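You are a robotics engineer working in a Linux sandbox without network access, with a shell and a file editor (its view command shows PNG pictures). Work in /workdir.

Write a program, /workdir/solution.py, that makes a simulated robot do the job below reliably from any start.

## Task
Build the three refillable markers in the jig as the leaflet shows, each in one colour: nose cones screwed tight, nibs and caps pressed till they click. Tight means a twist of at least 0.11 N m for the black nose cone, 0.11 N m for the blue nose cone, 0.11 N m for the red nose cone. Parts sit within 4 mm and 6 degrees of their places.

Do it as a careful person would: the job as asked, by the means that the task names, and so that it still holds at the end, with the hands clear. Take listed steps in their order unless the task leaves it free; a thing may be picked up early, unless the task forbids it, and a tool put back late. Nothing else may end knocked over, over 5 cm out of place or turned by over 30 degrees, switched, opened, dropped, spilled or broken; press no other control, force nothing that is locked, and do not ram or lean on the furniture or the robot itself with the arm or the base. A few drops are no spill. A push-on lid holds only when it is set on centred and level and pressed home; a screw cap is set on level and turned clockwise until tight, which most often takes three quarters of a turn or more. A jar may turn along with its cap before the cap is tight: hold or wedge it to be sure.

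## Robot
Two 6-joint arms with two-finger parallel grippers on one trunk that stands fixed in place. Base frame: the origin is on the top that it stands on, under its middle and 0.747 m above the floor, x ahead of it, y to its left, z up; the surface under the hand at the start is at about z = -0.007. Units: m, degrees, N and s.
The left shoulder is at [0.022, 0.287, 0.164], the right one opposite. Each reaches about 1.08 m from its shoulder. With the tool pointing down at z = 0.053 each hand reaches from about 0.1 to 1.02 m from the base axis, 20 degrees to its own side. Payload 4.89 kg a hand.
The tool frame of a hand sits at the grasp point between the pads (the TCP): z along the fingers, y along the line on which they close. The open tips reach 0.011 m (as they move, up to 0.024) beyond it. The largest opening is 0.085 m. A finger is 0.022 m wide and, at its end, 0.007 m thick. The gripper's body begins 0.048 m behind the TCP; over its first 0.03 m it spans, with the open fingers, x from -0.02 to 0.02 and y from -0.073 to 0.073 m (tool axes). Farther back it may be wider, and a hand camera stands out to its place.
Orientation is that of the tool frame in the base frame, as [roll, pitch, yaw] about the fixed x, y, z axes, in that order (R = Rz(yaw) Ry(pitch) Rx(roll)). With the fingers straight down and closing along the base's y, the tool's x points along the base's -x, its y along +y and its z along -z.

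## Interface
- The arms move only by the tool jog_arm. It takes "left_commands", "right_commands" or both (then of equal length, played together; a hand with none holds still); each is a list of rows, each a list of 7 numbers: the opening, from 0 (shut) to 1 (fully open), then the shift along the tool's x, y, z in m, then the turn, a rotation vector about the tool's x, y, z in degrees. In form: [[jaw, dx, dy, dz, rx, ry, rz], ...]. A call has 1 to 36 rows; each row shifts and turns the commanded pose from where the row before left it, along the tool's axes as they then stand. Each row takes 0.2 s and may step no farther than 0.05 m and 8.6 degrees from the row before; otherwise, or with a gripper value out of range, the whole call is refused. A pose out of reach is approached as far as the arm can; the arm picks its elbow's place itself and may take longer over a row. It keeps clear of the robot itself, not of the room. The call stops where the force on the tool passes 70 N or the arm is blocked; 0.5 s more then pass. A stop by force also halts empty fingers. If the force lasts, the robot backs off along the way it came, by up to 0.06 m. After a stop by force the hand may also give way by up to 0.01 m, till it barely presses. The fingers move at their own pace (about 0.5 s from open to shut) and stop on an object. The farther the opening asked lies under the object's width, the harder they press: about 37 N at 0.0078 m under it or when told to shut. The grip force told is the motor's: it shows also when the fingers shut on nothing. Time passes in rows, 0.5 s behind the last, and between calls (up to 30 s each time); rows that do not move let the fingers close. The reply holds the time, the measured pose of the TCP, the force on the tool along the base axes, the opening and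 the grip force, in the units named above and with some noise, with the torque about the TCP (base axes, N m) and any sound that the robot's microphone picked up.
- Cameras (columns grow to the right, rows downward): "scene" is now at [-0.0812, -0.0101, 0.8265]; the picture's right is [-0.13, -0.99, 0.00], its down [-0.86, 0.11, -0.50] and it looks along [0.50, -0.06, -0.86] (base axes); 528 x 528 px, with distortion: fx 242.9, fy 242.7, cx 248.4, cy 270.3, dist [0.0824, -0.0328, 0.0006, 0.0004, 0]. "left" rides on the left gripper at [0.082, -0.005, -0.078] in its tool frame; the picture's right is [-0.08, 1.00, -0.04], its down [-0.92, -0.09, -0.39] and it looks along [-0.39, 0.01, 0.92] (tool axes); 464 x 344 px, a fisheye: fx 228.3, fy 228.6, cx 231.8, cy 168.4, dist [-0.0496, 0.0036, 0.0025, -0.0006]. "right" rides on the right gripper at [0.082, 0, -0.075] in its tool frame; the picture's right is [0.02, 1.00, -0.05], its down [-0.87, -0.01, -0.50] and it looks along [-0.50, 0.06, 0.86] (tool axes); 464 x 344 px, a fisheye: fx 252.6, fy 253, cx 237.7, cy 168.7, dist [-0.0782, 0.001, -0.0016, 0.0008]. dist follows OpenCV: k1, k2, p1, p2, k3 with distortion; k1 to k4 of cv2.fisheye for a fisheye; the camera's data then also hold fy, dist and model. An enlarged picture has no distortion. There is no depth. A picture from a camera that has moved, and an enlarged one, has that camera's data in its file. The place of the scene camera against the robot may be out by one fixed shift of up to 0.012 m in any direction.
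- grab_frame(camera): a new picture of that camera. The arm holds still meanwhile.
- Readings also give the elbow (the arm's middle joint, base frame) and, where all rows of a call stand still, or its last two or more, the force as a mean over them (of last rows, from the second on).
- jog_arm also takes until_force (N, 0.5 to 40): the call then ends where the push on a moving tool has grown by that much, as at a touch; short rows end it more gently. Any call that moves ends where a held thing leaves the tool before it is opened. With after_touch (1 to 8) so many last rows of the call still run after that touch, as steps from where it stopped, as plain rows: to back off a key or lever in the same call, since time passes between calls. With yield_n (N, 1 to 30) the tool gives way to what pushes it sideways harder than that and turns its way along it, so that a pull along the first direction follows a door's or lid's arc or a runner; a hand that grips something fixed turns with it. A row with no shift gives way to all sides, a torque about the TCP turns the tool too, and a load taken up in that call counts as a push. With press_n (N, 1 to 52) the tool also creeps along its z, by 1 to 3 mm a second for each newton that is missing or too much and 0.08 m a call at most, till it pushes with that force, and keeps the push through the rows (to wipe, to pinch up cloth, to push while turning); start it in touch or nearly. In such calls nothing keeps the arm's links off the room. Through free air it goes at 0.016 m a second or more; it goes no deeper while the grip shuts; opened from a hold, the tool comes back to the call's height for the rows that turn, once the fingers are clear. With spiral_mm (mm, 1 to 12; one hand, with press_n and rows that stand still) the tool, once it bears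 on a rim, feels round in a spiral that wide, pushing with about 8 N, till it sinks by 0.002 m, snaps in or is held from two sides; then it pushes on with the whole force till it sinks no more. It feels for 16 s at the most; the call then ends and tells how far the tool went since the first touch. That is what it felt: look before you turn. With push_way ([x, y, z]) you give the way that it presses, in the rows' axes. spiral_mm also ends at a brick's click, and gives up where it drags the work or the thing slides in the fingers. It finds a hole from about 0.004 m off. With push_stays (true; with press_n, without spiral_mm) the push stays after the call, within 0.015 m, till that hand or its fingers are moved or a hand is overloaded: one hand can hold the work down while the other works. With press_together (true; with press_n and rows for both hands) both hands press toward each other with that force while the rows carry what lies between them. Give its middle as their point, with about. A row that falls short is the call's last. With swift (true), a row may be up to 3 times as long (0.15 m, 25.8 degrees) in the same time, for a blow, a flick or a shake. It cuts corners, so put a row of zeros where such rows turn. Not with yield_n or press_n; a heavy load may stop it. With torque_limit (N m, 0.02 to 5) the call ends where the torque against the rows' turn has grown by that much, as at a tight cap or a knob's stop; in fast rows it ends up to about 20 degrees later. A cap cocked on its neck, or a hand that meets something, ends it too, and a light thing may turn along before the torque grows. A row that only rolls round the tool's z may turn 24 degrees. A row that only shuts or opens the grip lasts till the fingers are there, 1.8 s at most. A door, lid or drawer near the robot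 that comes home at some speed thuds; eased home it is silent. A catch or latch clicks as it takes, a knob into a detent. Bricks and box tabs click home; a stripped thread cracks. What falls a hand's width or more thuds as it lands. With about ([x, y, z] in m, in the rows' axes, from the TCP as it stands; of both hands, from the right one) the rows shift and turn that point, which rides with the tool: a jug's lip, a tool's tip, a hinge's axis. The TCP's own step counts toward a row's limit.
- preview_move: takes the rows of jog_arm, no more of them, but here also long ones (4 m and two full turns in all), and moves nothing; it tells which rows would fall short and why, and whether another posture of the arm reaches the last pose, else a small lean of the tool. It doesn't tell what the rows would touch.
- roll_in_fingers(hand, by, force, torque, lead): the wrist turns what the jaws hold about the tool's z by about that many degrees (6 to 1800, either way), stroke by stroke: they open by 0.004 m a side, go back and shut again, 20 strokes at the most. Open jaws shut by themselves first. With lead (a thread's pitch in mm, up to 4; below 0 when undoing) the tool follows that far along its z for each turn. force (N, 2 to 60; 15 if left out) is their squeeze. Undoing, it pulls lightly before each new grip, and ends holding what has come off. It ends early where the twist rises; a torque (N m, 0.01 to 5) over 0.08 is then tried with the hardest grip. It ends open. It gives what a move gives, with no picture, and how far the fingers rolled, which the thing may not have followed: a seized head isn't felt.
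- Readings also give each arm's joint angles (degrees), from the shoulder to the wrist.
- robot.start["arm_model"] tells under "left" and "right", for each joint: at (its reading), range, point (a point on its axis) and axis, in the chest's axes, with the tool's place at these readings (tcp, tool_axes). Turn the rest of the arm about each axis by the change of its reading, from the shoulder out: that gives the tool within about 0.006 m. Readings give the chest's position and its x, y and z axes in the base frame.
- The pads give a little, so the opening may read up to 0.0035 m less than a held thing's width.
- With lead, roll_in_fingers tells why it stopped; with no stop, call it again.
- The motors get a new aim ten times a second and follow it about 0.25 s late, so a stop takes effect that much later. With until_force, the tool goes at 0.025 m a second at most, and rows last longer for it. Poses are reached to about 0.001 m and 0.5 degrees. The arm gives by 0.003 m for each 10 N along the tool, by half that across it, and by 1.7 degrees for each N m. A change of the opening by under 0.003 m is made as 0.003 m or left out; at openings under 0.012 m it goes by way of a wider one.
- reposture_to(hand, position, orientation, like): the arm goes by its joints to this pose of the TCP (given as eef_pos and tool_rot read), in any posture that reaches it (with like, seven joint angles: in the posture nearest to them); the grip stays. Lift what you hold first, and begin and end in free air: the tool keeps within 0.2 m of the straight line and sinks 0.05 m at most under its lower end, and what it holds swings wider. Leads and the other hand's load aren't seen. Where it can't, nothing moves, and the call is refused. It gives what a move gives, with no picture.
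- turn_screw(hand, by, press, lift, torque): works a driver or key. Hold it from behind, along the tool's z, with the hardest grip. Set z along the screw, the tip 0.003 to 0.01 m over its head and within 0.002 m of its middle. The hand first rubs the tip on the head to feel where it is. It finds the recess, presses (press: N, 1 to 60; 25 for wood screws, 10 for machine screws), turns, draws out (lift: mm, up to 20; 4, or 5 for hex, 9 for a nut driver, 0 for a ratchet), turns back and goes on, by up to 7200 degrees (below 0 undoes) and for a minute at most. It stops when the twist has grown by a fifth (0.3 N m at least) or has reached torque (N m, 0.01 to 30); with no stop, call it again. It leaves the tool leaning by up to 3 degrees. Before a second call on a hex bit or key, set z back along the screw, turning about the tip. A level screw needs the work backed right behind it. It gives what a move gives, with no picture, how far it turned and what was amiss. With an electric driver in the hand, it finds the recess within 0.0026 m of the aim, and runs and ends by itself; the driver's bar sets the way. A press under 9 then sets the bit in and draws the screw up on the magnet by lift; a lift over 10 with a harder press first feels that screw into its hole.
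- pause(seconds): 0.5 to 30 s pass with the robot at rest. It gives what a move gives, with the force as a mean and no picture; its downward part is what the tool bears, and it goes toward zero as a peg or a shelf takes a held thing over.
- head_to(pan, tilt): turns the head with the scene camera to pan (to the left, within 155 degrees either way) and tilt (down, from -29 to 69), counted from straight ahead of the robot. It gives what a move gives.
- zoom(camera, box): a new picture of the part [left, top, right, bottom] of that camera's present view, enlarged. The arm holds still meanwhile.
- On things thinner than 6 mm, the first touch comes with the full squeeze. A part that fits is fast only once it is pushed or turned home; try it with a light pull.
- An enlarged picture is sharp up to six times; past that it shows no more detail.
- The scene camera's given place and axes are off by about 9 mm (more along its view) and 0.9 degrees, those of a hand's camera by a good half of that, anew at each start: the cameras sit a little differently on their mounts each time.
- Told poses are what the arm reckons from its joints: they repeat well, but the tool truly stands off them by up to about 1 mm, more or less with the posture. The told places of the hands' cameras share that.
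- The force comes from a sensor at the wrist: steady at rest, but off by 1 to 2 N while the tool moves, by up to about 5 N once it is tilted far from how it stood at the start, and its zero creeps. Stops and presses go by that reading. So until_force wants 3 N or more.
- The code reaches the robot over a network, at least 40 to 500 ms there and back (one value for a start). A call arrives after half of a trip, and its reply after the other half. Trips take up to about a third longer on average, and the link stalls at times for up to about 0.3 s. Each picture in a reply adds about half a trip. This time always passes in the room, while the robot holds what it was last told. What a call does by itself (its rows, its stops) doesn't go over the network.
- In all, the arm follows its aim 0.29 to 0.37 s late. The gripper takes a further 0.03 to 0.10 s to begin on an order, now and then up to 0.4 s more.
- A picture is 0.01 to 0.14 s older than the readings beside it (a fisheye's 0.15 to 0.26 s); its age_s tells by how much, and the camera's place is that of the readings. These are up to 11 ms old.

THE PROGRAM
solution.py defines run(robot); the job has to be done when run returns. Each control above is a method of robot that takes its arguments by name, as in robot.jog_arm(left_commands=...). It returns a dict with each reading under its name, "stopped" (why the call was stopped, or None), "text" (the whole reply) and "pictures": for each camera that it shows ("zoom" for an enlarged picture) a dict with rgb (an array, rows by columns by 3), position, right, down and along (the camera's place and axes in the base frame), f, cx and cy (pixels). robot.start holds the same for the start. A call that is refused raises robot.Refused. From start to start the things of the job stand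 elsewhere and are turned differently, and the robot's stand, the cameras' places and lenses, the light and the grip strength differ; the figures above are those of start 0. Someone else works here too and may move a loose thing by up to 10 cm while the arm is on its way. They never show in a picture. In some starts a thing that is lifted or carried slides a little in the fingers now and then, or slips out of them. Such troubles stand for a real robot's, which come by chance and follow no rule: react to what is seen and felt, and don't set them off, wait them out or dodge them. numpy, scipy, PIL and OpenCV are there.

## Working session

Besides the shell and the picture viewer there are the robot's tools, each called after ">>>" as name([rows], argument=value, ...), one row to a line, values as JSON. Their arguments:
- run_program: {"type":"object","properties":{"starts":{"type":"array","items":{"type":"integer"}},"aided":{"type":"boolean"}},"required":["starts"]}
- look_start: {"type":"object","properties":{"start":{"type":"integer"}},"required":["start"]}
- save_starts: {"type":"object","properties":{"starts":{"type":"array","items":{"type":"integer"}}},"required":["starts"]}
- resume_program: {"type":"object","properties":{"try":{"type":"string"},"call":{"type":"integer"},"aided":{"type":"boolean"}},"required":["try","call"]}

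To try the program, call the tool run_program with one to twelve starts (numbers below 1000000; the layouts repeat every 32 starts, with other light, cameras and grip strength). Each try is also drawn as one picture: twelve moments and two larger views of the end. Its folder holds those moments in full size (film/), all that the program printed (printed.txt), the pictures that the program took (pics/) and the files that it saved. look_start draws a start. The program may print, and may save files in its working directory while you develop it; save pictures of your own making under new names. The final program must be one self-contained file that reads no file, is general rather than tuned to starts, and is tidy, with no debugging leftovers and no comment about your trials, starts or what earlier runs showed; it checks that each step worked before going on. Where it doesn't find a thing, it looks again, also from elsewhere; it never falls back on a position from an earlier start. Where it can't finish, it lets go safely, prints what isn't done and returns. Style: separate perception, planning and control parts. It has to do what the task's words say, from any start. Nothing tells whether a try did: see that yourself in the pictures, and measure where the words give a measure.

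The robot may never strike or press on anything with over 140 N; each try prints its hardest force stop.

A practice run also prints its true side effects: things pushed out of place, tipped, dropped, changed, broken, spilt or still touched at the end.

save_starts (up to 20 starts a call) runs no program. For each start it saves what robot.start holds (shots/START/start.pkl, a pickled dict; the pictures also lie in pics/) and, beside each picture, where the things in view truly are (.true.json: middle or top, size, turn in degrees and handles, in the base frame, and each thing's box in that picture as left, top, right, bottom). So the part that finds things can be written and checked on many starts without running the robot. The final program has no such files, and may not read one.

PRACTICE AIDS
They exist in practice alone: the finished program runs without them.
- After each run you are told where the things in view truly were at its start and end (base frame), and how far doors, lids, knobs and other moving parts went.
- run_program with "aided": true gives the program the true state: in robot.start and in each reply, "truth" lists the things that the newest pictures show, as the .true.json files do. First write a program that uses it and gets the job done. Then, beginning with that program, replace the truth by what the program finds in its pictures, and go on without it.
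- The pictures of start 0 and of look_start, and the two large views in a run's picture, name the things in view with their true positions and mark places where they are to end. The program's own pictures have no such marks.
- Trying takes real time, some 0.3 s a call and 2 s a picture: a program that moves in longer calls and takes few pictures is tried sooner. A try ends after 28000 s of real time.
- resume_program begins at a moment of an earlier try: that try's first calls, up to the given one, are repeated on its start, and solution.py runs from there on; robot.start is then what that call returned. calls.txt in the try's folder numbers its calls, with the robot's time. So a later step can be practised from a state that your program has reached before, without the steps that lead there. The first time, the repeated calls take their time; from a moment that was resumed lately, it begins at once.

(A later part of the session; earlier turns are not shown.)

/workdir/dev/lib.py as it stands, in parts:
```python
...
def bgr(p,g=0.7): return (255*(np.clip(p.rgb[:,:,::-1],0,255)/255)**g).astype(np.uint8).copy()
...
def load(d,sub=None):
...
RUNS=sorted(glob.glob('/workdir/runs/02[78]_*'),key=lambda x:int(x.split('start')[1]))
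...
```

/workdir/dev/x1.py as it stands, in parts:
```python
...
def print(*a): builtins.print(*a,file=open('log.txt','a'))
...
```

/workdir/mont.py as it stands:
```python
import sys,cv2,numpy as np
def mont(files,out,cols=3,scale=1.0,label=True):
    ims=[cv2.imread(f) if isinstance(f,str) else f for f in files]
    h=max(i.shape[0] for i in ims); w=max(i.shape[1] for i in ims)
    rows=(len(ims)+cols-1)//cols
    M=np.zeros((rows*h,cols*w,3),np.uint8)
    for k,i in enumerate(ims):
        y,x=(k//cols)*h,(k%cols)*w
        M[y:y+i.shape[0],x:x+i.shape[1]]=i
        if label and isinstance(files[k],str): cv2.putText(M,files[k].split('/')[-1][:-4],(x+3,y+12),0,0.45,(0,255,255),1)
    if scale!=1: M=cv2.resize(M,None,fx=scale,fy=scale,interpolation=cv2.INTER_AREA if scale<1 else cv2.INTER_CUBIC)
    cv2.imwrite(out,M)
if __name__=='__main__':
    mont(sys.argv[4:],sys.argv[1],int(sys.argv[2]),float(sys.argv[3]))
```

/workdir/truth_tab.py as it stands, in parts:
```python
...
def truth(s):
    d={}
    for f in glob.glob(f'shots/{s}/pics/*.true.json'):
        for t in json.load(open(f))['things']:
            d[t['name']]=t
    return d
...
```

```bash
cd /workdir && cat src/c_planning.py src/d_control.py; cat dev/x1.py; cat dev/lib.py
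```

```text
# ======================================================================================
# Planning
# ======================================================================================

POSTURE_METRIC = np.array([1, 1, 1, 0.004, 0.004, 0.002])  # metres that the hand sweeps for each unit
TRAVEL_GAP = 0.015


@dataclass
class Space:
    """The room that one arm has, with its fingers at one opening, maybe holding a part (tool frame)."""
    arm: ArmModel
    solids: list
    opening: float
    held: Part = None

    def finger_gap(self, tools):
        return self._gap(tools, hand_balls(round(self.opening * 1000))[0])

    def held_gap(self, tools):
        points = self.held.surface()
        return self._gap(tools, np.column_stack([points, np.zeros(len(points))]))

    def body_gap(self, postures):
        """The room to spare for the arm and the hand's body; below 0 also if a joint is at its limit."""
        tools, ends, slack = self.arm.solve(postures)
        gap = np.where(slack < 0, -1.0, 1.0)
        fine = slack >= 0
        if fine.any():
            tools, ends = tools[fine], ends[fine]
            body = hand_balls(round(self.opening * 1000))[1]
            hand = np.vstack([body[-11:], [(0, 0, 0, 0.03 + self.opening / 2), (0, 0, -0.06, 0.07)]])
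            wrist, wrist_radii = self.arm.link_balls(ends, (5, 6, 7))
            gap[fine] = np.minimum.reduce([
                self._gap(tools, body) - 0.002,
                gap_to(self.solids, wrist, wrist_radii) - 0.008,
                gap_to(self.solids, *self.arm.link_balls(ends, (1,))) - 0.004,
                gap_to(self.solids, *self.arm.link_balls(ends, (2, 3, 4))) - 0.008,
                self.arm.self_gap(ends, self._placed(tools, hand), hand[:, 3], (0, 1, 2, 3, 4)) - 0.01,
                self.arm.self_gap(ends, wrist, wrist_radii, (0, 1, 2)) - 0.005])
        return gap

    def gap(self, postures):
        gap = self.body_gap(postures)
        if (gap >= 0).any():
            tools = self.arm.solve(postures)[0]
            gap = np.minimum(gap, self.finger_gap(tools))
            if self.held is not None:
                gap = np.minimum(gap, self.held_gap(tools))
        return gap

    def gap_at(self, tools):
        return self.gap(self.arm.posture(tools))

    @staticmethod
    def _placed(tools, balls):
        return balls[:, :3] @ tools[:, :3, :3].transpose(0, 2, 1) + tools[:, None, :3, 3]

    def _gap(self, tools, balls):
        return gap_to(self.solids, self._placed(np.reshape(tools, (-1, 4, 4)), balls), balls[:, 3])


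def posture_distance(a, b):
    return norm((a - b) * POSTURE_METRIC)


def find_route(space, start, goal):
    """Postures that lead from one tool pose to another without touching anything, or None."""
    start, goal = space.arm.posture([start, goal])
    end_gaps = space.gap([start, goal])
    if end_gaps[1] < -0.001:
        return None

    def free(a, b, wanted=TRAVEL_GAP):
        path = np.linspace(a, b, int(posture_distance(a, b) / 0.012) + 2)
        needed = np.full(len(path), wanted)
        for end, gap in zip((start, goal), end_gaps):
            away = posture_distance(path, end)
            eased = min(gap, gap / 2) - 0.001 + 0.1 * away if gap > -0.5 else np.where(away < 0.08, -2, wanted)
            needed = np.minimum(needed, eased)
        return all((space.gap(path[i::4]) >= needed[i::4]).all() for i in (1, 3, 2, 0) if i < len(path))

    def raised(posture, height):
        return np.r_[posture[:2], max(posture[2], height), posture[3:]]

    for height in (0, 0.12, 0.17, 0.22, 0.28, 0.36):
        route = [start, raised(start, height), raised(goal, height), goal]
        if all(free(route[i], route[i + 1]) for i in (1, 0, 2)):
            return route
    for wanted in (TRAVEL_GAP, TRAVEL_GAP / 3):
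        route = grow_trees(start, goal, lambda a, b: free(a, b, wanted))
        if route:
            return route
    return None


def grow_trees(start, goal, free):
    """Two random trees of postures grow toward each other; the route found is then cut short."""
    random = np.random.default_rng(1)
    low = np.minimum(start, goal) - [0.12, 0.15, 0.02, 30, 30, 40]
    high = np.maximum(start, goal) + [0.15, 0.15, 0.2, 30, 30, 40]
    trees = [[[start]], [[goal]]]
    for attempt in range(300):
        tree, other = trees[attempt % 2], trees[1 - attempt % 2]
        aim = random.uniform(low, high)
        branch = min(tree, key=lambda b: posture_distance(b[-1], aim))
        share = min(1, random.uniform(0.03, 0.25) / posture_distance(branch[-1], aim))
        new = branch[-1] + share * (aim - branch[-1])
        if not free(branch[-1], new):
            continue
        tree.append(branch + [new])
        twig = min(other, key=lambda b: posture_distance(b[-1], new))
        if free(new, twig[-1]):
            route = (tree[-1] + twig[::-1])[::-1 if attempt % 2 else 1]
            short = [0]
            while short[-1] < len(route) - 1:
                at = short[-1]
                short.append(next(i for i in range(len(route) - 1, at, -1) if i == at + 1 or free(route[at], route[i])))
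            return [route[i] for i in short]
    return None


# ======================================================================================
# Control
# ======================================================================================

ROWS_PER_CALL = 36


class Camera:
    """A camera with its place on its carrier (`mount`) and the correction found for that (`fix`)."""

    def __init__(self, robot, name, data, carrier):
        self.robot, self.name, self.data = robot, name, data
        self.told_mount = np.linalg.inv(carrier) @ frame_of(data)
        self.fix = np.eye(4)

    @property
    def mount(self):
        return self.fix @ self.told_mount

    def enlarge(self, carrier, point, radius, blockers):
        """A picture of what lies within a radius of a point."""
        p = apply(np.linalg.inv(carrier @ self.mount), point)
        off = np.arctan2(norm(p[:2]), p[2])
        off = off if self.data["model"] == "fisheye" else np.tan(min(off, 1.3))
        middle = np.array([self.data["cx"], self.data["cy"]]) + self.data["f"] * off * unit(p[:2])
        size = np.array(self.data["rgb"].shape[1::-1])
        half = np.clip(self.data["f"] * np.arctan(radius / norm(p)), size[0] / 12, size[1] / 2 - 1)
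        middle = np.clip(middle, half, size - half)
        corners = [int(v) for v in np.r_[middle - half, middle + half]]
        data = self.robot.zoom(camera=self.name, box=corners)["pictures"]["zoom"]
        rgb = cv2.GaussianBlur(data["rgb"].astype(np.float32), (0, 0), 0.7)
        picture = Picture(rgb, frame_of(data), data["f"], np.array([data["cx"], data["cy"]]), carrier, blockers)
        return picture.corrected(self.fix)


class Arm:
    """Moves one arm and its fingers. `readings` is shared with the other arm and kept up to date."""

    def __init__(self, robot, hand, readings):
        self.robot, self.hand, self.readings = robot, hand, readings
        self.model = ArmModel(readings["arm_model"][hand], np.array(readings["chest position"]))
        self.camera = Camera(robot, hand, readings["pictures"][hand], self.tool)
        self.opening = min(self.width, FULL_OPENING)  # as asked of the fingers
        self.aim = self.tool  # as asked of the arm
        self.held = None  # the part in the fingers, in the tool frame

    @property
    def tool(self):
        axes = Rotation.from_euler("xyz", self.readings[f"{self.hand}_tool_rot"], degrees=True).as_matrix()
        return pose(self.readings[f"{self.hand}_eef_pos"], axes)

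    @property
    def width(self):
        return self.readings[f"{self.hand}_gripper_width"]

    @property
    def force(self):
        return np.array(self.readings[f"{self.hand}_ft_force"])

    @property
    def posture(self):
        return self.model.posture(self.tool)[0]

    def solids(self, tool=None):
        tool = self.tool if tool is None else tool
        links = self.model.link_solids(self.model.solve(self.model.posture(tool))[1][0])
        return links + hand_solids(tool, min(self.width, FULL_OPENING))

    def jog(self, steps, **options):
        """Plays steps (shift and turn along the tool's axes) till they end or the robot stops them."""
        rows = [[float(v) for v in (self.opening / FULL_OPENING, *step)] for step in steps]
        for first in range(0, len(rows), ROWS_PER_CALL):
            reply = self.robot.jog_arm(**{f"{self.hand}_commands": rows[first:first + ROWS_PER_CALL]}, **options)
            self.readings.update(reply)
            if reply["stopped"]:
                break
        return reply

    def follow(self, tools, **options):
        moves = [np.linalg.inv(a) @ b for a, b in zip([self.aim, *tools], tools)]
        steps = [(*m[:3, 3], *Rotation.from_matrix(m[:3, :3]).as_rotvec(degrees=True)) for m in moves]
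        reply = self.jog(steps, **options)
        self.aim = self.tool if reply["stopped"] else tools[-1]
        return reply

    def travel(self, route):
        """Follows a route of postures as fast as the rows allow, easing into its end."""
        postures = [route[0]]
        for a, b in zip(route, route[1:]):
            fine = self.model.solve(np.linspace(a, b, 41))[0]
            turned = Rotation.from_matrix(fine[:-1, :3, :3].transpose(0, 2, 1) @ fine[1:, :3, :3]).magnitude()
            count = int(np.ceil(max(norm((b - a)[:3]) / 0.04, 40 * np.degrees(turned.max()) / 8) - 1e-6))
            postures += list(np.linspace(a, b, count + 1)[1:])
        last = postures[max(len(postures) - 2, 0)]
        postures = postures[1:-1] + [last + share * (route[-1] - last) for share in (0.75, 1, 1, 1)]
        return self.follow(list(self.model.solve(np.array(postures))[0]))

# ---- data collection (aided)
import pickle,time,builtins
def print(*a): builtins.print(*a,file=open('log.txt','a'))
np.set_printoptions(precision=4,suppress=True,linewidth=220)
def view_pose(mount,P,heading,tilt,d,off=20):
    R=tool_axes(heading,tilt); return pose(P-R@(np.array([-np.sin(np.radians(off)),0,np.cos(np.radians(off))])*d+mount[:3,3]),R)
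class Spy:
    def __init__(s,r): s.r=r; s.start=r.start; s.truth={}
    def __getattr__(s,n):
        def f(**k):
            x=getattr(s.r,n)(**k)
            if n=='zoom': s.raw=x['pictures']['zoom']; s.seen={t['name']:t for t in x.get('truth',[])}; s.truth.update(s.seen)
            return x
        return f
def run(robot):
    T0=time.time(); robot=Spy(robot); rd=dict(robot.start); arms={h:Arm(robot,h,rd) for h in HANDS}; log=[]; pics=[]
    FIX=POST+[box('low',np.eye(4),(-1,-1,-1),(1,1,0.07)),box('low',np.eye(4),(0.3,-1,-1),(1,1,0.29))]
    def space(h):
        oth=[replace(x,skin=x.skin+(0.02 if x.name=='arm' else 0.04)) for x in arms[OTHER[h]].solids()]
        return Space(arms[h].model,FIX+oth,0.085)
    def go(h,B):
        a=arms[h]; t=time.process_time(); r=find_route(space(h),a.tool,B); t=time.process_time()-t
        if r is None: print('NO ROUTE',h,space(h).gap_at([a.tool,B])); return False
        x=a.travel(r); e=(B[:3,3]-a.tool[:3,3])*1000
        ex=[y[:150] for y in x['text'].split('\n') if not y.startswith(('left_','right_','time_s','chest','head')) and 'joints allow' not in y]
        print(h,'t',x['time_s'],'real %.0f plan %.2f'%(time.time()-T0,t),'err',e.round(1),'%.2f'%np.degrees(Rotation.from_matrix(B[:3,:3].T@a.tool[:3,:3]).magnitude()),x['stopped'],ex); return True
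    def shot(h,P,r,tag):
        cam=head if h=='scene' else arms[h].camera
        pics.append(cam.enlarge(np.eye(4) if h=='scene' else arms[h].tool,np.array(P,float),r,[]))
        log.append(dict(tag=tag,cam=h,pic=robot.raw,L=arms['left'].tool,R=arms['right'].tool,truth=robot.seen,aim=np.array(P)))
    def view(h,P,opts):
        a=arms[h]; Ts=np.array([view_pose(a.camera.mount,np.array(P,float),*o) for o in opts]); g=space(h).gap_at(Ts)
        for i in np.nonzero(g>0.012)[0][:2]:
            if go(h,Ts[i]): return opts[i]
        print('NO VIEW',h,P,opts[0]); return None
    PARK={'left':pose([0.3,0.55,0.36],tool_axes(20)),'right':pose([0.36,-0.47,0.38],tool_axes(-20))}
    for h in HANDS:
        a=arms[h]; q=a.posture; a.travel([q,np.r_[q[:2],0.4,q[3:]]])
    for h in HANDS: go(h,PARK[h])
    x=robot.head_to(pan=-8,tilt=60); print(x.keys())
    head=Camera(robot,'scene',(x.get('pictures') or robot.grab_frame(camera='scene')['pictures'])['scene'],np.eye(4))
    shot('scene',(0.35,-0.03,0.04),0.24,'scene'); shot('scene',(0.45,0.2,0.1),0.33,'scene'); shot('scene',(0.4,-0.38,0),0.36,'scene')
    d=next(filter(None,(find_dots(p,0.04) for p in pics))); jig=Jig.under([x.foot for x in d],[x.colour for x in d]); S=jig.scale; BF=jig.frame
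    def bb(n,lo,hi): return box(n,BF,np.array(lo)*S/1000,np.array(hi)*S/1000)
    def bp(*p): return apply(BF,np.array(p)*S/1000)
    FIX[:]=POST+[bb('table',(-900,-900,-100),(900,900,25)),bb('jig',(-35,-115,0),(35,115,42)),bb('carts',(33,168,0),(67,342,112)),bb('wall',(385,-900,0),(600,900,1500)),bb('wall',(-900,-900,0),(600,-730/S,1500)),bb('duster',(-140,-720,0),(130,-420,70)),
       bb('leaflet',(140,-70,0),(400,500,290))]
    D=bp(-24,0,42)
    for h,sg in (('left',-1),('right',1)):
        SG=[]; j0=jig
        for hd,ti,d,off in ((20,0,0.33,15),(-60,15,0.17,25),(-30,-20,0.2,25),(0,30,0.17,25),(60,25,0.17,25),(90,-20,0.2,25),(140,0,0.2,15),(30,0,0.15,30)):
            if view(h,D,[(sg*hd+k,ti*m,d+e,off) for e in (0,0.04) for m in (1,0.5,0) for k in (0,15,-15,30,-30)]): 
                shot(h,D,0.115,'jig'); p=pics[-1]; dots=find_dots(p,D[2])
                if dots:
                    cam=arms[h].camera; SG.append((p.corrected(np.linalg.inv(cam.fix)),{x.colour:p.project(x.foot) for x in dots})); cam.fix,jig=calibrate(SG,j0,0.02,cam.told_mount[:3,3]); S=jig.scale; BF=jig.frame; D=bp(-24,0,42); print('cal',cam.fix[:3,3],BF[:3,3],S)
                else: print('NO DOTS')
                if hd==30:
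                    for _ in range(2): rd.update(robot.pause(seconds=0.5)); print('  after pause',((arms[h].aim[:3,3]-arms[h].tool[:3,3])*1000).round(1),Rotation.from_matrix(arms[h].aim[:3,:3].T@arms[h].tool[:3,:3]).as_rotvec(degrees=True))
        if h=='left':
            for P,tag in ((bp(-105,255,20),'barrels'),(bp(50,255,80),'carts')):
                for hd in (-10,-80):
                    if view(h,P,[(hd+k,ti,0.22+e,20) for e in (0,0.05,0.1) for ti in (10,0,20,-10) for k in (0,15,-15,30,-30)]): shot(h,P,0.115,tag)
            P=bp(250,400,130)
            if view(h,P,[(hd,ti,d,15) for hd in (-90,-80,-70,-60,-50) for ti in (45,35,25) for d in (0.35,0.42)]): shot(h,P,0.2,'leaflet')
            P=bp(0,50,0)
            if view(h,P,[(hd,0,0.45,15) for hd in (-30,0,-60)]):
                for x in (-110,130): shot(h,bp(x,80,0),0.17,'survey')
            go(h,PARK[h])
    h='right'; P=bp(250,0,130)
    if view(h,P,[(hd,ti,d,15) for hd in (90,80,70,60,50) for ti in (45,35,25) for d in (0.35,0.3)]): shot(h,P,0.2,'leaflet')
    for y in (-130,-370):
        if view(h,bp(35,y,0),[(hd,0,0.45,15) for hd in (90,70,50,30,0)]):
            for x in (-90,160): shot(h,bp(x,y,0),0.17,'survey')
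    names=sorted([n for n in robot.truth if any(k in n for k in ('cone','nib','cap'))],key=lambda n:robot.truth[n]['centre'][1])
    for n in names:
        P=robot.truth[n]['centre']; cur=heading_of(-arms[h].tool[:3,0])
        o=view(h,P,[(cur+k,ti,d,25) for ti,d in ((20,0.17),(10,0.2),(10,0.3)) for k in (0,20,-20,40,-40,60,-60,90,-90,120,-120)])
        if o is None: continue
        shot(h,P,0.045,n)
        if view(h,P,[(o[0]+k*(1 if wrap(o[0])<30 else -1),ti,d,25) for ti,d in ((15,0.17),(0,0.2),(10,0.3)) for k in (90,-90,70,-70,120,-120,50,-50)]): shot(h,P,0.045,n)
    go(h,PARK[h]); pickle.dump(dict(log=log,start={k:v for k,v in robot.start.items()}),open('log.pkl','wb')); print('done',time.time()-T0,T0)
import glob,sys,pickle,json,time,os
sys.path.insert(0,'/workdir')
for _f in sorted(glob.glob('/workdir/src/*.py')): exec(compile(open(_f).read(),_f,'exec'))
from mont import mont
np.set_printoptions(precision=4,suppress=True,linewidth=200)
def pic_of(l,blockers=None):
    d=l['pic']; car={'scene':np.eye(4),'left':l['L'],'right':l['R']}[l['cam']]
    bl=blockers if blockers is not None else ([] if l['cam']=='scene' else [x for x in hand_solids(car,l.get('w',0.085)) if x.name!='camera'])
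    return Picture(cv2.GaussianBlur(d['rgb'].astype(np.float32),(0,0),0.7),frame_of(d),d['f'],np.array([d['cx'],d['cy']]),car,bl)
def bgr(p,g=0.7): return (255*(np.clip(p.rgb[:,:,::-1],0,255)/255)**g).astype(np.uint8).copy()
def draw(im,p,part,col=(0,255,0),solids=()):
    pts=outline(part,p)[0]; ok=p.shows(pts+unit(p.place-part.centre)*0.002,solids)
    for u,o in zip(p.project(pts),ok): cv2.circle(im,tuple(int(round(x*16)) for x in np.clip(u,-1e4,1e4)),12,col if o else (255,0,255),-1,cv2.LINE_AA,4)
    return im
KN={'barrel':'barrel','cartridge':'ink cartridge','cone':'nose cone','nib':'felt nib','cap':'broad cap'}
def load(d,sub=None):
    D=pickle.load(open(d+'/log.pkl','rb')); L=D['log']; o=dict(name=d,log=L,start=D['start'],truth={},jigs={},fix={},sg={})
    for l in L: o['truth'].update(l['truth'])
    dots=find_dots(pic_of(L[0]),0.04); j0=Jig.under([x.foot for x in dots],[x.colour for x in dots]); o['j0']=j0
    for h in HANDS:
        S=[]
        for l in L:
            if l['tag']=='jig' and l['cam']==h:
                p=pic_of(l); x=find_dots(p,0.04); S.append((p,{y.colour:p.project(y.foot) for y in x}) if x else None)
        o['sg'][h]=S; o['fix'][h],o['jigs'][h]=calibrate([s for s in S if s],j0,0.02,np.array([0.08,0,-0.077]))
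    o['jig']=o['jigs']['right']; p=pic_of(L[0])
    o['fix']['scene']=calibrate([(p,{y.colour:p.project(y.foot) for y in dots})],o['jig'],1e-5,p.place)[0]
    for l in L: l['p']=pic_of(l).corrected(o['fix'][l['cam']])
    return o
RUNS=sorted(glob.glob('/workdir/runs/02[78]_*'),key=lambda x:int(x.split('start')[1]))
def ortho(p,F,xr,yr,res,grid=0.01,g=0.7):
    xs=np.arange(xr[0],xr[1],res); ys=np.arange(yr[0],yr[1],res)
    P=F[:3,3]+xs[None,:,None]*F[:3,0]+ys[:,None,None]*F[:3,1]; u=p.project(P)
    im=(255*(p.sample(u)[:,:,::-1]/255)**g).astype(np.uint8).copy(); im[(u<0).any(-1)|(u>p.rgb.shape[0]).any(-1)]=0
    if grid:
        ov=im.copy()
        for ax,r in enumerate((xr,yr)):
            for k in np.arange(np.ceil(r[0]/grid),r[1]/grid):
                c=int(round((k*grid-r[0])/res)); a,b=((c,0),(c,9999)) if ax==0 else ((0,c),(9999,c))
                cv2.line(ov,a,b,(0,255,255) if k%5==0 else (0,160,0),1)
                if k%5==0:
                    for q in (im,ov): cv2.putText(q,'%d'%round(k*grid*1000),(c+2,10) if ax==0 else (2,c-2),0,0.4,(0,255,255))
        im=cv2.addWeighted(im,0.75,ov,0.25,0)
    return im
def wire(im,p,s,col=(0,255,0)):
    C=np.array(list(itertools.product((-1,1),repeat=3))); P=s.centre+(C*s.half)@s.axes.T
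    for i in range(8):
        for j in range(i):
            if np.abs(C[i]-C[j]).sum()==2:
                Q=np.linspace(P[i],P[j],20); Q=Q[(Q-p.place)@p.frame[:3,2]>0.03]
                if len(Q)>1: cv2.polylines(im,[(np.clip(p.project(Q),-1e4,1e4)*16).astype(np.int32)],False,col,1,cv2.LINE_AA,4)
    return im
def world(o):
    j=o['jig']; B=o['board']=Board(j.frame,j.scale); s=o['start']; lf=o['truth']['refillable marker leaflet']
    o['LF']=pose([*lf['centre'][:2],lf['foot_top_z'][0]],turn(UP,lf['yaw']+90))
    A={h:ArmModel(s['arm_model'][h],np.array(s['chest position'])) for h in HANDS}; o['arms']=A
    o['solids']=j.solids()+B.racks()+leaflet_solids(o['LF'])+POST+sum((a.foot_solids() for a in A.values()),[])
    for l in o['log']:
        bl=[]
        for h,T in (('left',l['L']),('right',l['R'])): bl+=A[h].link_solids(A[h].solve(A[h].posture(T))[1][0])+[x for x in hand_solids(T,l.get('w',0.085)) if x.name!='camera' or h!=l['cam']]
        l['p'].blockers=bl
    return o
```

```bash
cd /workdir && cat dev/x0.py; echo ------; cat /tmp/t.py; echo -----; cat /tmp/t2.py; cat mont.py; cat last.sh; ls runs; cat truth_tab.py
```

```text
# ---- experiment helpers (start 0 only)
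import pickle,time
np.set_printoptions(precision=4,suppress=True,linewidth=220)
T0=time.time(); S=0.9525; BZ=0.0015
BF=pose([0.3501,-0.0395,BZ],turn(UP,10.9))
def bb(n,lo,hi): return box(n,BF,np.array(lo)*S/1000,np.array(hi)*S/1000)
FIX=POST+[bb('table',(-900,-900,-100),(900,900,-9)),bb('board',(-180,-380,-20),(140,380,0)),bb('jig',(-35,-115,0),(35,115,42)),bb('rack',(33,168,0),(67,342,34)),bb('carts',(40,180,0),(60,330,112)),bb('bar',(-34.5,-335,0),(-8,-175,16)),bb('wall',(385,-900,0),(600,900,1500)),
  box('leaflet',BF@pose([0.155,0,-0.009],turn(Y,32)),(0,0.03,0),(0.2,0.47,0.32))]
HOLE={c:apply(BF,np.array([5,y,42])*S/1000) for c,y in zip(COLOURS,(80,0,-80))}
CAL=np.array([-0.0066,-0.0079,0.0033,-0.0117,0.0079,0.0115])
def proj(p,P):
    d=np.asarray(P,float)-p['position']; x,y,z=d@p['right'],d@p['down'],d@p['along']
    m=p.get('model'); k=p.get('dist')
    if m=='fisheye':
        r=np.hypot(x,y); th=np.arctan2(r,z); td=th*(1+k[0]*th**2+k[1]*th**4+k[2]*th**6+k[3]*th**8); a,b=x*td/np.maximum(r,1e-9),y*td/np.maximum(r,1e-9)
    else: a,b=x/z,y/z
    return np.stack([p['cx']+p['f']*a,p['cy']+p.get('fy',p['f'])*b],-1)
class Rb:
    def __init__(s,robot):
        s.r=robot; s.s0=pickle.load(open('/workdir/shots/0/start.pkl','rb')); s.last=robot.start if 'time_s' in robot.start else robot.pause(seconds=0.5)
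        s.arm={h:ArmModel(s.s0['arm_model'][h],np.array(s.s0['chest position'])) for h in HANDS}
        s.w={h:min(0.085,s.last[h+'_gripper_width']) if s.last[h+'_finger_force']<5 else 0 for h in HANDS}; s.log=[]
    def T(s,h,l=None): l=l or s.last; return pose(l[h+'_eef_pos'],Rotation.from_euler('xyz',l[h+'_tool_rot'],degrees=True).as_matrix())
    def jog(s,h,rows,**k):
        for i in range(0,len(rows),36):
            s.last=s.r.jog_arm(**{h+'_commands':rows[i:i+36]},**k)
            if s.last['stopped']: break
        return s.last
    def follow(s,h,Ts,**k):
        A=s.T(h); rows=[]
        for B in Ts:
            D=np.linalg.inv(A)@B; rows.append([s.w[h]/0.085,*map(float,D[:3,3]),*map(float,Rotation.from_matrix(D[:3,:3]).as_rotvec(degrees=True))]); A=B
        return s.jog(h,rows,**k)
    def space(s,h,extra=[]):
        o=OTHER[h]; T=s.T(o); oth=s.arm[o].link_solids(s.arm[o].solve(s.arm[o].posture(T))[1][0])+hand_solids(T,s.last[o+'_gripper_width'])
        for x in oth: x.skin+=0.015
        return Space(s.arm[h],FIX+oth+extra+getattr(s,'extra',[]),max(s.w[h],s.last[h+'_gripper_width']))
    def go(s,h,B,w=None):
        if w is not None: s.w[h]=w
        sp=s.space(h); t=time.time(); r=find_route(sp,s.T(h),B)
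        if r is None: raise Exception(f'no route {sp.gap_at([s.T(h),B])} {sp.arm.posture(B)}')
        Ts=[]
        for a,b in zip(r,r[1:]):
            n=int(np.ceil(max(norm((b-a)[:3])/0.035,np.abs((b-a)[3:]).sum()/7+norm((b-a)[:2])/0.05)))
            if n: Ts+=list(s.arm[h].solve(np.linspace(a,b,n+1)[1:])[0])
        s.follow(h,Ts+[B]); e=B[:3,3]-s.T(h)[:3,3]
        if norm(e)>0.0003: s.follow(h,[B,B,B]) if norm(e)<0.01 else s.show(h,'FAR')
    def by(s,h,d,step=0.01,still=0,**k):
        A=s.T(h); d=np.array(d,float); n=int(np.ceil(norm(d)/step)); return s.follow(h,[shifted(A,d*(i+1)/n) for i in range(n)]+[shifted(A,d)]*still,**k)
    def grip(s,h,w,n=2):
        s.w[h]=w; return s.jog(h,[[w/0.085,0,0,0,0,0,0]]*n)
    def still(s,h,n=2,**k): return s.jog(h,[[s.w[h]/0.085,0,0,0,0,0,0]]*n,**k)
    def press(s,h,N,n=10,**k): return s.still(h,n,press_n=N,push_way=[float(x) for x in -s.T(h)[2,:3]],**k)
    def show(s,h,tag=''):
        l=s.last; extra=[x for x in l['text'].split('\n') if not x.startswith(('left_','right_','time_s','chest','head')) and 'joints allow' not in x]
        print(tag,'real %.0f'%(time.time()-T0),'t',l['time_s'],l[h+'_eef_pos'],l[h+'_tool_rot'],'F',l[h+'_ft_force'],'M',l[h+'_ft_torque'],'w',l[h+'_gripper_width'],l[h+'_finger_force'],[x[:110] for x in extra])
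    def zat(s,h,P,half,tag=''):
        p=dict(s.s0['pictures'][h])
        if h!='scene':
            D=s.T(h)@np.linalg.inv(s.T(h,s.s0)); p['position']=apply(D,p['position'])
            for k in('right','down','along'): p[k]=D[:3,:3]@p[k]
        u=proj(p,P); r=max(40,p['f']*half/norm(np.asarray(P)-p['position'])); H,W=p['rgb'].shape[:2]; r=min(r,H/2-1); u=np.clip(u,[r,r],[W-r,H-r])
        z=s.r.zoom(camera=h,box=[int(x) for x in(u[0]-r,u[1]-r,u[0]+r,u[1]+r)])
        s.log.append(dict(tag=tag,cam=h,pic=z['pictures']['zoom'],L=s.T('left'),R=s.T('right'),truth=z.get('truth'))); pickle.dump(s.log,open('log.pkl','wb')); s.truth={t['name']:t for t in z.get('truth',[])}
    def tr(s,*names):
        for n in names: t=s.truth.get(n,{}); print('   TRUTH',n,t.get('centre'),t.get('tilt'),t.get('yaw'),t.get('foot_top_z'))
def grasp_pose(part,alpha,g,d,flip,w):
    a=part.axis; n=unit(UP-a*(a@UP)); z=-(a*np.cos(np.radians(alpha))+n*np.sin(np.radians(alpha))); y=np.cross(n,a)*(-1 if flip else 1)
    return pose(part.at(g)+z*(d-tip_reach(w)),np.column_stack([np.cross(y,z),y,z]))
def place_pose(held,foot,heading):
    R=turn_onto(held.axis,UP); z=R[:,2] if abs(R[2,2])<0.99 else -R[:,0]; R=turn(UP,heading-heading_of(z))@R
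    return pose(foot-R@held.foot,R)
def view_pose(P,heading,tilt,d,off=25):
    R=tool_axes(heading,tilt); return pose(P-R@(np.array([-np.sin(np.radians(off)),0,np.cos(np.radians(off))])*d+[0.08,0,-0.077]),R)
def lying(kind,col,c,h): return Part(kind,col,S,UP,UP).placed(np.array(c),direction(h))
def options(sp,p,foot,g,d,w,wo,alphas=(45,52,60,70,80)):
    out=[]
    for al in alphas:
        for flip in (False,True):
            G=grasp_pose(p,al,g,d,flip,w); sp.opening=wo; g0=sp.body_gap(sp.arm.posture(G))[0]; f0=sp.finger_gap(G)[0]
            if g0<0: continue
            held=p.moved(np.linalg.inv(G)); hs=np.arange(-180,180,10); sp.opening=w
            gp=sp.gap_at([place_pose(held,foot,x) for x in hs])
            out.append((al,flip,round(g0,4),round(f0,4),[int(x) for x in hs[gp>0.002]]))
    return out
def brief(b,h,tag,*names):
    l=b.last; t={x['name']:x for x in l.get('truth',[])}
    extra=[x[:150] for x in l['text'].split('\n') if not x.startswith(('left_','right_','time_s','chest','head')) and 'joints allow' not in x]
    print(tag,'t',l['time_s'],l[h+'_eef_pos'],'roll',l[h+'_joint angles'][6],'F',l.get(h+'_mean force',l[h+'_ft_force']),'M',l[h+'_ft_torque'],'w',l[h+'_gripper_width'],l[h+'_finger_force'],[(t[n].get('yaw'),t[n].get('tilt'),t[n].get('foot_top_z')) for n in names if n in t],extra)
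------
import sys; sys.path.insert(0,'/workdir/dev')
from lib import *
ims=[]; out={}
for d in RUNS:
    o=world(load(d)); B=o['board']; t=time.time(); sc,F=find_leaflet(o['log'][1]['p'],B)
    sv=[l['p'] for l in o['log'] if l['tag']=='survey']; cl=find_cloths(sv+[o['log'][2]['p']],B)
    print(d[-7:],'leaflet %.2f'%sc,((F-o['LF'])[:2,3]*1000).round(),round(heading_of(F[:3,0])-heading_of(o['LF'][:3,0]),1),'other pic %.2f'%find_leaflet(o['log'][2]['p'],B)[0],len(cl),'%.1f'%(time.time()-t))
    S=o['solids']+cl+[B.box('b',(-160,170,0),(-50,340,33)),B.box('c',(40,180,0),(58,330,112))]; t=time.time(); line=''
    for c in COLOURS:
        f=sum((search(p,('cone','cap','nib'),c,B,S) for p in sv),[]); got={p.kind:p for p in best_set(f)}
        for k in ('cone','cap','nib'):
            tc=np.array(o['truth'][c+' '+KN[k]]['centre']); p=min(sv,key=lambda p:np.abs(p.project(tc)-232).max()); im=bgr(p)
            good=max([s for s,q in f if q.kind==k and norm(q.centre-tc)<0.008],default=0); bad=max([s for s,q in f if q.kind==k and norm(q.centre-tc)>0.015],default=0)
            e=norm(got[k].centre-tc)*1000 if k in got else 999; line+=' %.1f(%d/%d)'%(e,good*100,bad*100)
            im=cv2.resize(im,None,fx=2,fy=2)
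            if k in got: draw(im,replace(p,f=p.f*2,middle=p.middle*2+0.5,rgb=im),got[k]); out[d,c,k]=(got[k].foot,got[k].axis)
            ims.append(cv2.getRectSubPix(im,(160,160),tuple(map(float,p.project(tc)*2))))
    print(line,'%.1fs'%(time.time()-t))
mont(ims,'v/a.png',9,1); pickle.dump(out,open('/tmp/survey.pkl','wb'))
-----
import sys; sys.path.insert(0,'/workdir/dev')
from lib import *
ims=[]; out={}
for d in RUNS:
    o=world(load(d)); B=o['board']; S=o['solids']; t=time.time(); line=d[-7:]
    for c in COLOURS:
        for k in ('cone','cap','nib'):
            n=c+' '+KN[k]; tc=np.array(o['truth'][n]['centre']); P=[l['p'] for l in o['log'] if l['tag']==n]
            W=cylinder('w',tc-UP,tc+UP,0.03); F=[(p,search(p,(k,),c,B,S,W)) for p in P]; F=[(p,f[0]) for p,f in F if f]
            if not F: line+=' NONE'; continue
            ctr=crossing([p.place for p,f in F],[f[1].centre for p,f in F]); R=[]
            q=max(F,key=lambda f:f[1][0])[1][1]
            for q in (q,flipped(q)):
                q=q.placed(ctr,q.axis); ft=fit_outlines([q],P,freedom(0.003,8),0.002,S); R.append((ft.match,q.moved(ft.motion)))
            R.sort(key=lambda r:-r[0]); q=R[0][1]; out[d,c,k]=(q.foot,q.axis)
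            line+=' | %.1f z%.1f t%d %d/%d'%(norm(q.centre-tc)*1000,(q.centre[2]-q.radius-B.level(q.centre))*1000,round(90-q.lean),R[0][0]*100,R[1][0]*100)
            if k=='cap':
                for p in P:
                    e='top' if q.axis@(p.place-q.centre)>0 else 'foot'; m=q.top if e=='top' else q.foot
                    im=ortho(p,pose(m,axes_about(q.axis)*[1,-1,-1]),(-0.016,0.016),(-0.016,0.016),0.0002,0,0.45); L,f=hollowness(q,p,e)
                    cv2.putText(im,'%s %.2f'%(e,f),(2,12),0,0.45,(0,255,255)); cv2.putText(im,' '.join('%d'%(100*x) for x in (L[3].mean()-L[:3].mean(),np.abs(L[3]-L[2]).mean(),L.std())),(2,156),0,0.45,(0,255,255)); ims.append((c,im))
    print(line,'%.1fs'%(time.time()-t))
mont([i for c,i in sorted(ims,key=lambda x:x[0])],'v/a.png',10,1); pickle.dump(out,open('/tmp/close.pkl','wb'))
import sys,cv2,numpy as np
def mont(files,out,cols=3,scale=1.0,label=True):
    ims=[cv2.imread(f) if isinstance(f,str) else f for f in files]
    h=max(i.shape[0] for i in ims); w=max(i.shape[1] for i in ims)
    rows=(len(ims)+cols-1)//cols
    M=np.zeros((rows*h,cols*w,3),np.uint8)
    for k,i in enumerate(ims):
        y,x=(k//cols)*h,(k%cols)*w
        M[y:y+i.shape[0],x:x+i.shape[1]]=i
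        if label and isinstance(files[k],str): cv2.putText(M,files[k].split('/')[-1][:-4],(x+3,y+12),0,0.45,(0,255,255),1)
    if scale!=1: M=cv2.resize(M,None,fx=scale,fy=scale,interpolation=cv2.INTER_AREA if scale<1 else cv2.INTER_CUBIC)
    cv2.imwrite(out,M)
if __name__=='__main__':
    mont(sys.argv[4:],sys.argv[1],int(sys.argv[2]),float(sys.argv[3]))
#!/bin/bash
# prints the last try and makes a montage of its pictures
R=$(ls -d runs/* | sort | tail -1); echo $R; cut -c1-${W:-420} $R/printed.txt; tail -1 $R/calls.txt
F=$(ls $R/pics/*.png | grep -v '/000_'); [ -n "$F" ] && python3 mont.py v/a.png ${1:-4} ${2:-0.8} $F
003_start0
004_start0
005_start0
006_start0
007_start0
008_start0
009_start0
010_start0
011_start0
012_start0
013_start0
014_start0
015_start0
016_start0
017_start0
018_start0
019_start0
020_start0
021_start0
022_start0
023_start0
024_start0
025_start2
025_start8
026_start11
026_start2
026_start5
026_start8
027_start11
027_start2
028_start1
028_start13
028_start19
028_start22
028_start27
028_start4
028_start5
028_start6
import json,glob,pickle
def truth(s):
    d={}
    for f in glob.glob(f'shots/{s}/pics/*.true.json'):
        for t in json.load(open(f))['things']:
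            d[t['name']]=t
    return d
if __name__=='__main__':
  for s in range(0,6):
    d=truth(s); print('---',s)
    for k in sorted(d):
        t=d[k]; print(k, {a:b for a,b in t.items() if a not in('name','box')})
```

View /workdir/start0/pics/000_scene.png

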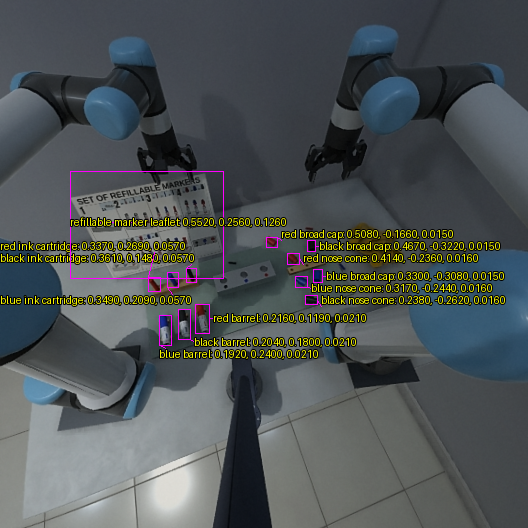

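```bash
cd /workdir && cat > /tmp/t3.py <<'E'
import sys; sys.path.insert(0,'/workdir/dev')
from lib import *
ims=[]
for d in RUNS[:3]:
    o=load(d)
    ims+=[bgr(l['p']) for l in o['log'] if l['tag'] in ('barrels','carts')]
    ims+=[bgr(l['p']) for l in o['log'] if l['tag'] in ('leaflet',)][:1]
mont(ims,'v/a.png',5,0.85)
E
python3 /tmp/t3.py; python3 - <<'E'
import sys; sys.path.insert(0,'/workdir')
from truth_tab import truth
import os; os.chdir('/workdir')
d=truth(3)
for k in sorted(d): print(k,{a:b for a,b in d[k].items() if a not in('name','box')})
E
```

```text
black barrel {'centre': [0.263, 0.299, 0.025], 'size': [0.025, 0.025, 0.098], 'yaw': -92.0, 'tilt': 90, 'foot_top_z': [0.013, 0.038]}
black broad cap {'centre': [0.435, 0.132, 0.019], 'size': [0.028, 0.028, 0.04], 'yaw': -173.0, 'tilt': 90, 'foot_top_z': [0.005, 0.033]}
black felt nib {'centre': [0.192, -0.216, 0.01], 'size': [0.01, 0.01, 0.033], 'yaw': 84.0, 'tilt': 90, 'foot_top_z': [0.005, 0.015]}
black ink cartridge {'centre': [0.413, 0.231, 0.062], 'size': [0.016, 0.016, 0.106], 'yaw': 53.0, 'tilt': 0, 'foot_top_z': [0.009, 0.115]}
black nose cone {'centre': [0.271, -0.106, 0.02], 'size': [0.029, 0.029, 0.039], 'yaw': 76.0, 'tilt': 90, 'foot_top_z': [0.005, 0.034]}
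blue barrel {'centre': [0.259, 0.171, 0.025], 'size': [0.025, 0.025, 0.098], 'yaw': 88.0, 'tilt': 90, 'foot_top_z': [0.013, 0.038]}
blue broad cap {'centre': [0.471, -0.225, 0.019], 'size': [0.028, 0.028, 0.04], 'yaw': 153.0, 'tilt': 90, 'foot_top_z': [0.005, 0.033]}
blue felt nib {'centre': [0.477, -0.078, 0.01], 'size': [0.01, 0.01, 0.033], 'yaw': -175.0, 'tilt': 90, 'foot_top_z': [0.005, 0.015]}
blue ink cartridge {'centre': [0.412, 0.167, 0.062], 'size': [0.016, 0.016, 0.106], 'yaw': 95.0, 'tilt': 0, 'foot_top_z': [0.009, 0.115]}
blue nose cone {'centre': [0.201, -0.322, 0.02], 'size': [0.029, 0.029, 0.039], 'yaw': 38.0, 'tilt': 90, 'foot_top_z': [0.005, 0.034]}
red barrel {'centre': [0.261, 0.235, 0.025], 'size': [0.025, 0.025, 0.098], 'yaw': -92.0, 'tilt': 90, 'foot_top_z': [0.013, 0.038]}
red broad cap {'centre': [0.269, -0.033, 0.019], 'size': [0.028, 0.028, 0.04], 'yaw': 45.0, 'tilt': 90, 'foot_top_z': [0.005, 0.033]}
red felt nib {'centre': [0.229, -0.209, 0.01], 'size': [0.01, 0.01, 0.033], 'yaw': -175.0, 'tilt': 90, 'foot_top_z': [0.005, 0.015]}
red ink cartridge {'centre': [0.415, 0.295, 0.062], 'size': [0.016, 0.016, 0.106], 'yaw': 163.0, 'tilt': 0, 'foot_top_z': [0.009, 0.115]}
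red nose cone {'centre': [0.271, -0.328, 0.02], 'size': [0.029, 0.029, 0.039], 'yaw': 109.0, 'tilt': 90, 'foot_top_z': [0.005, 0.034]}
refillable marker leaflet {'centre': [0.623, 0.175, 0.129], 'size': [0.42, 0.193, 0.265], 'yaw': -92.0, 'tilt': 0, 'foot_top_z': [-0.004, 0.262]}
```

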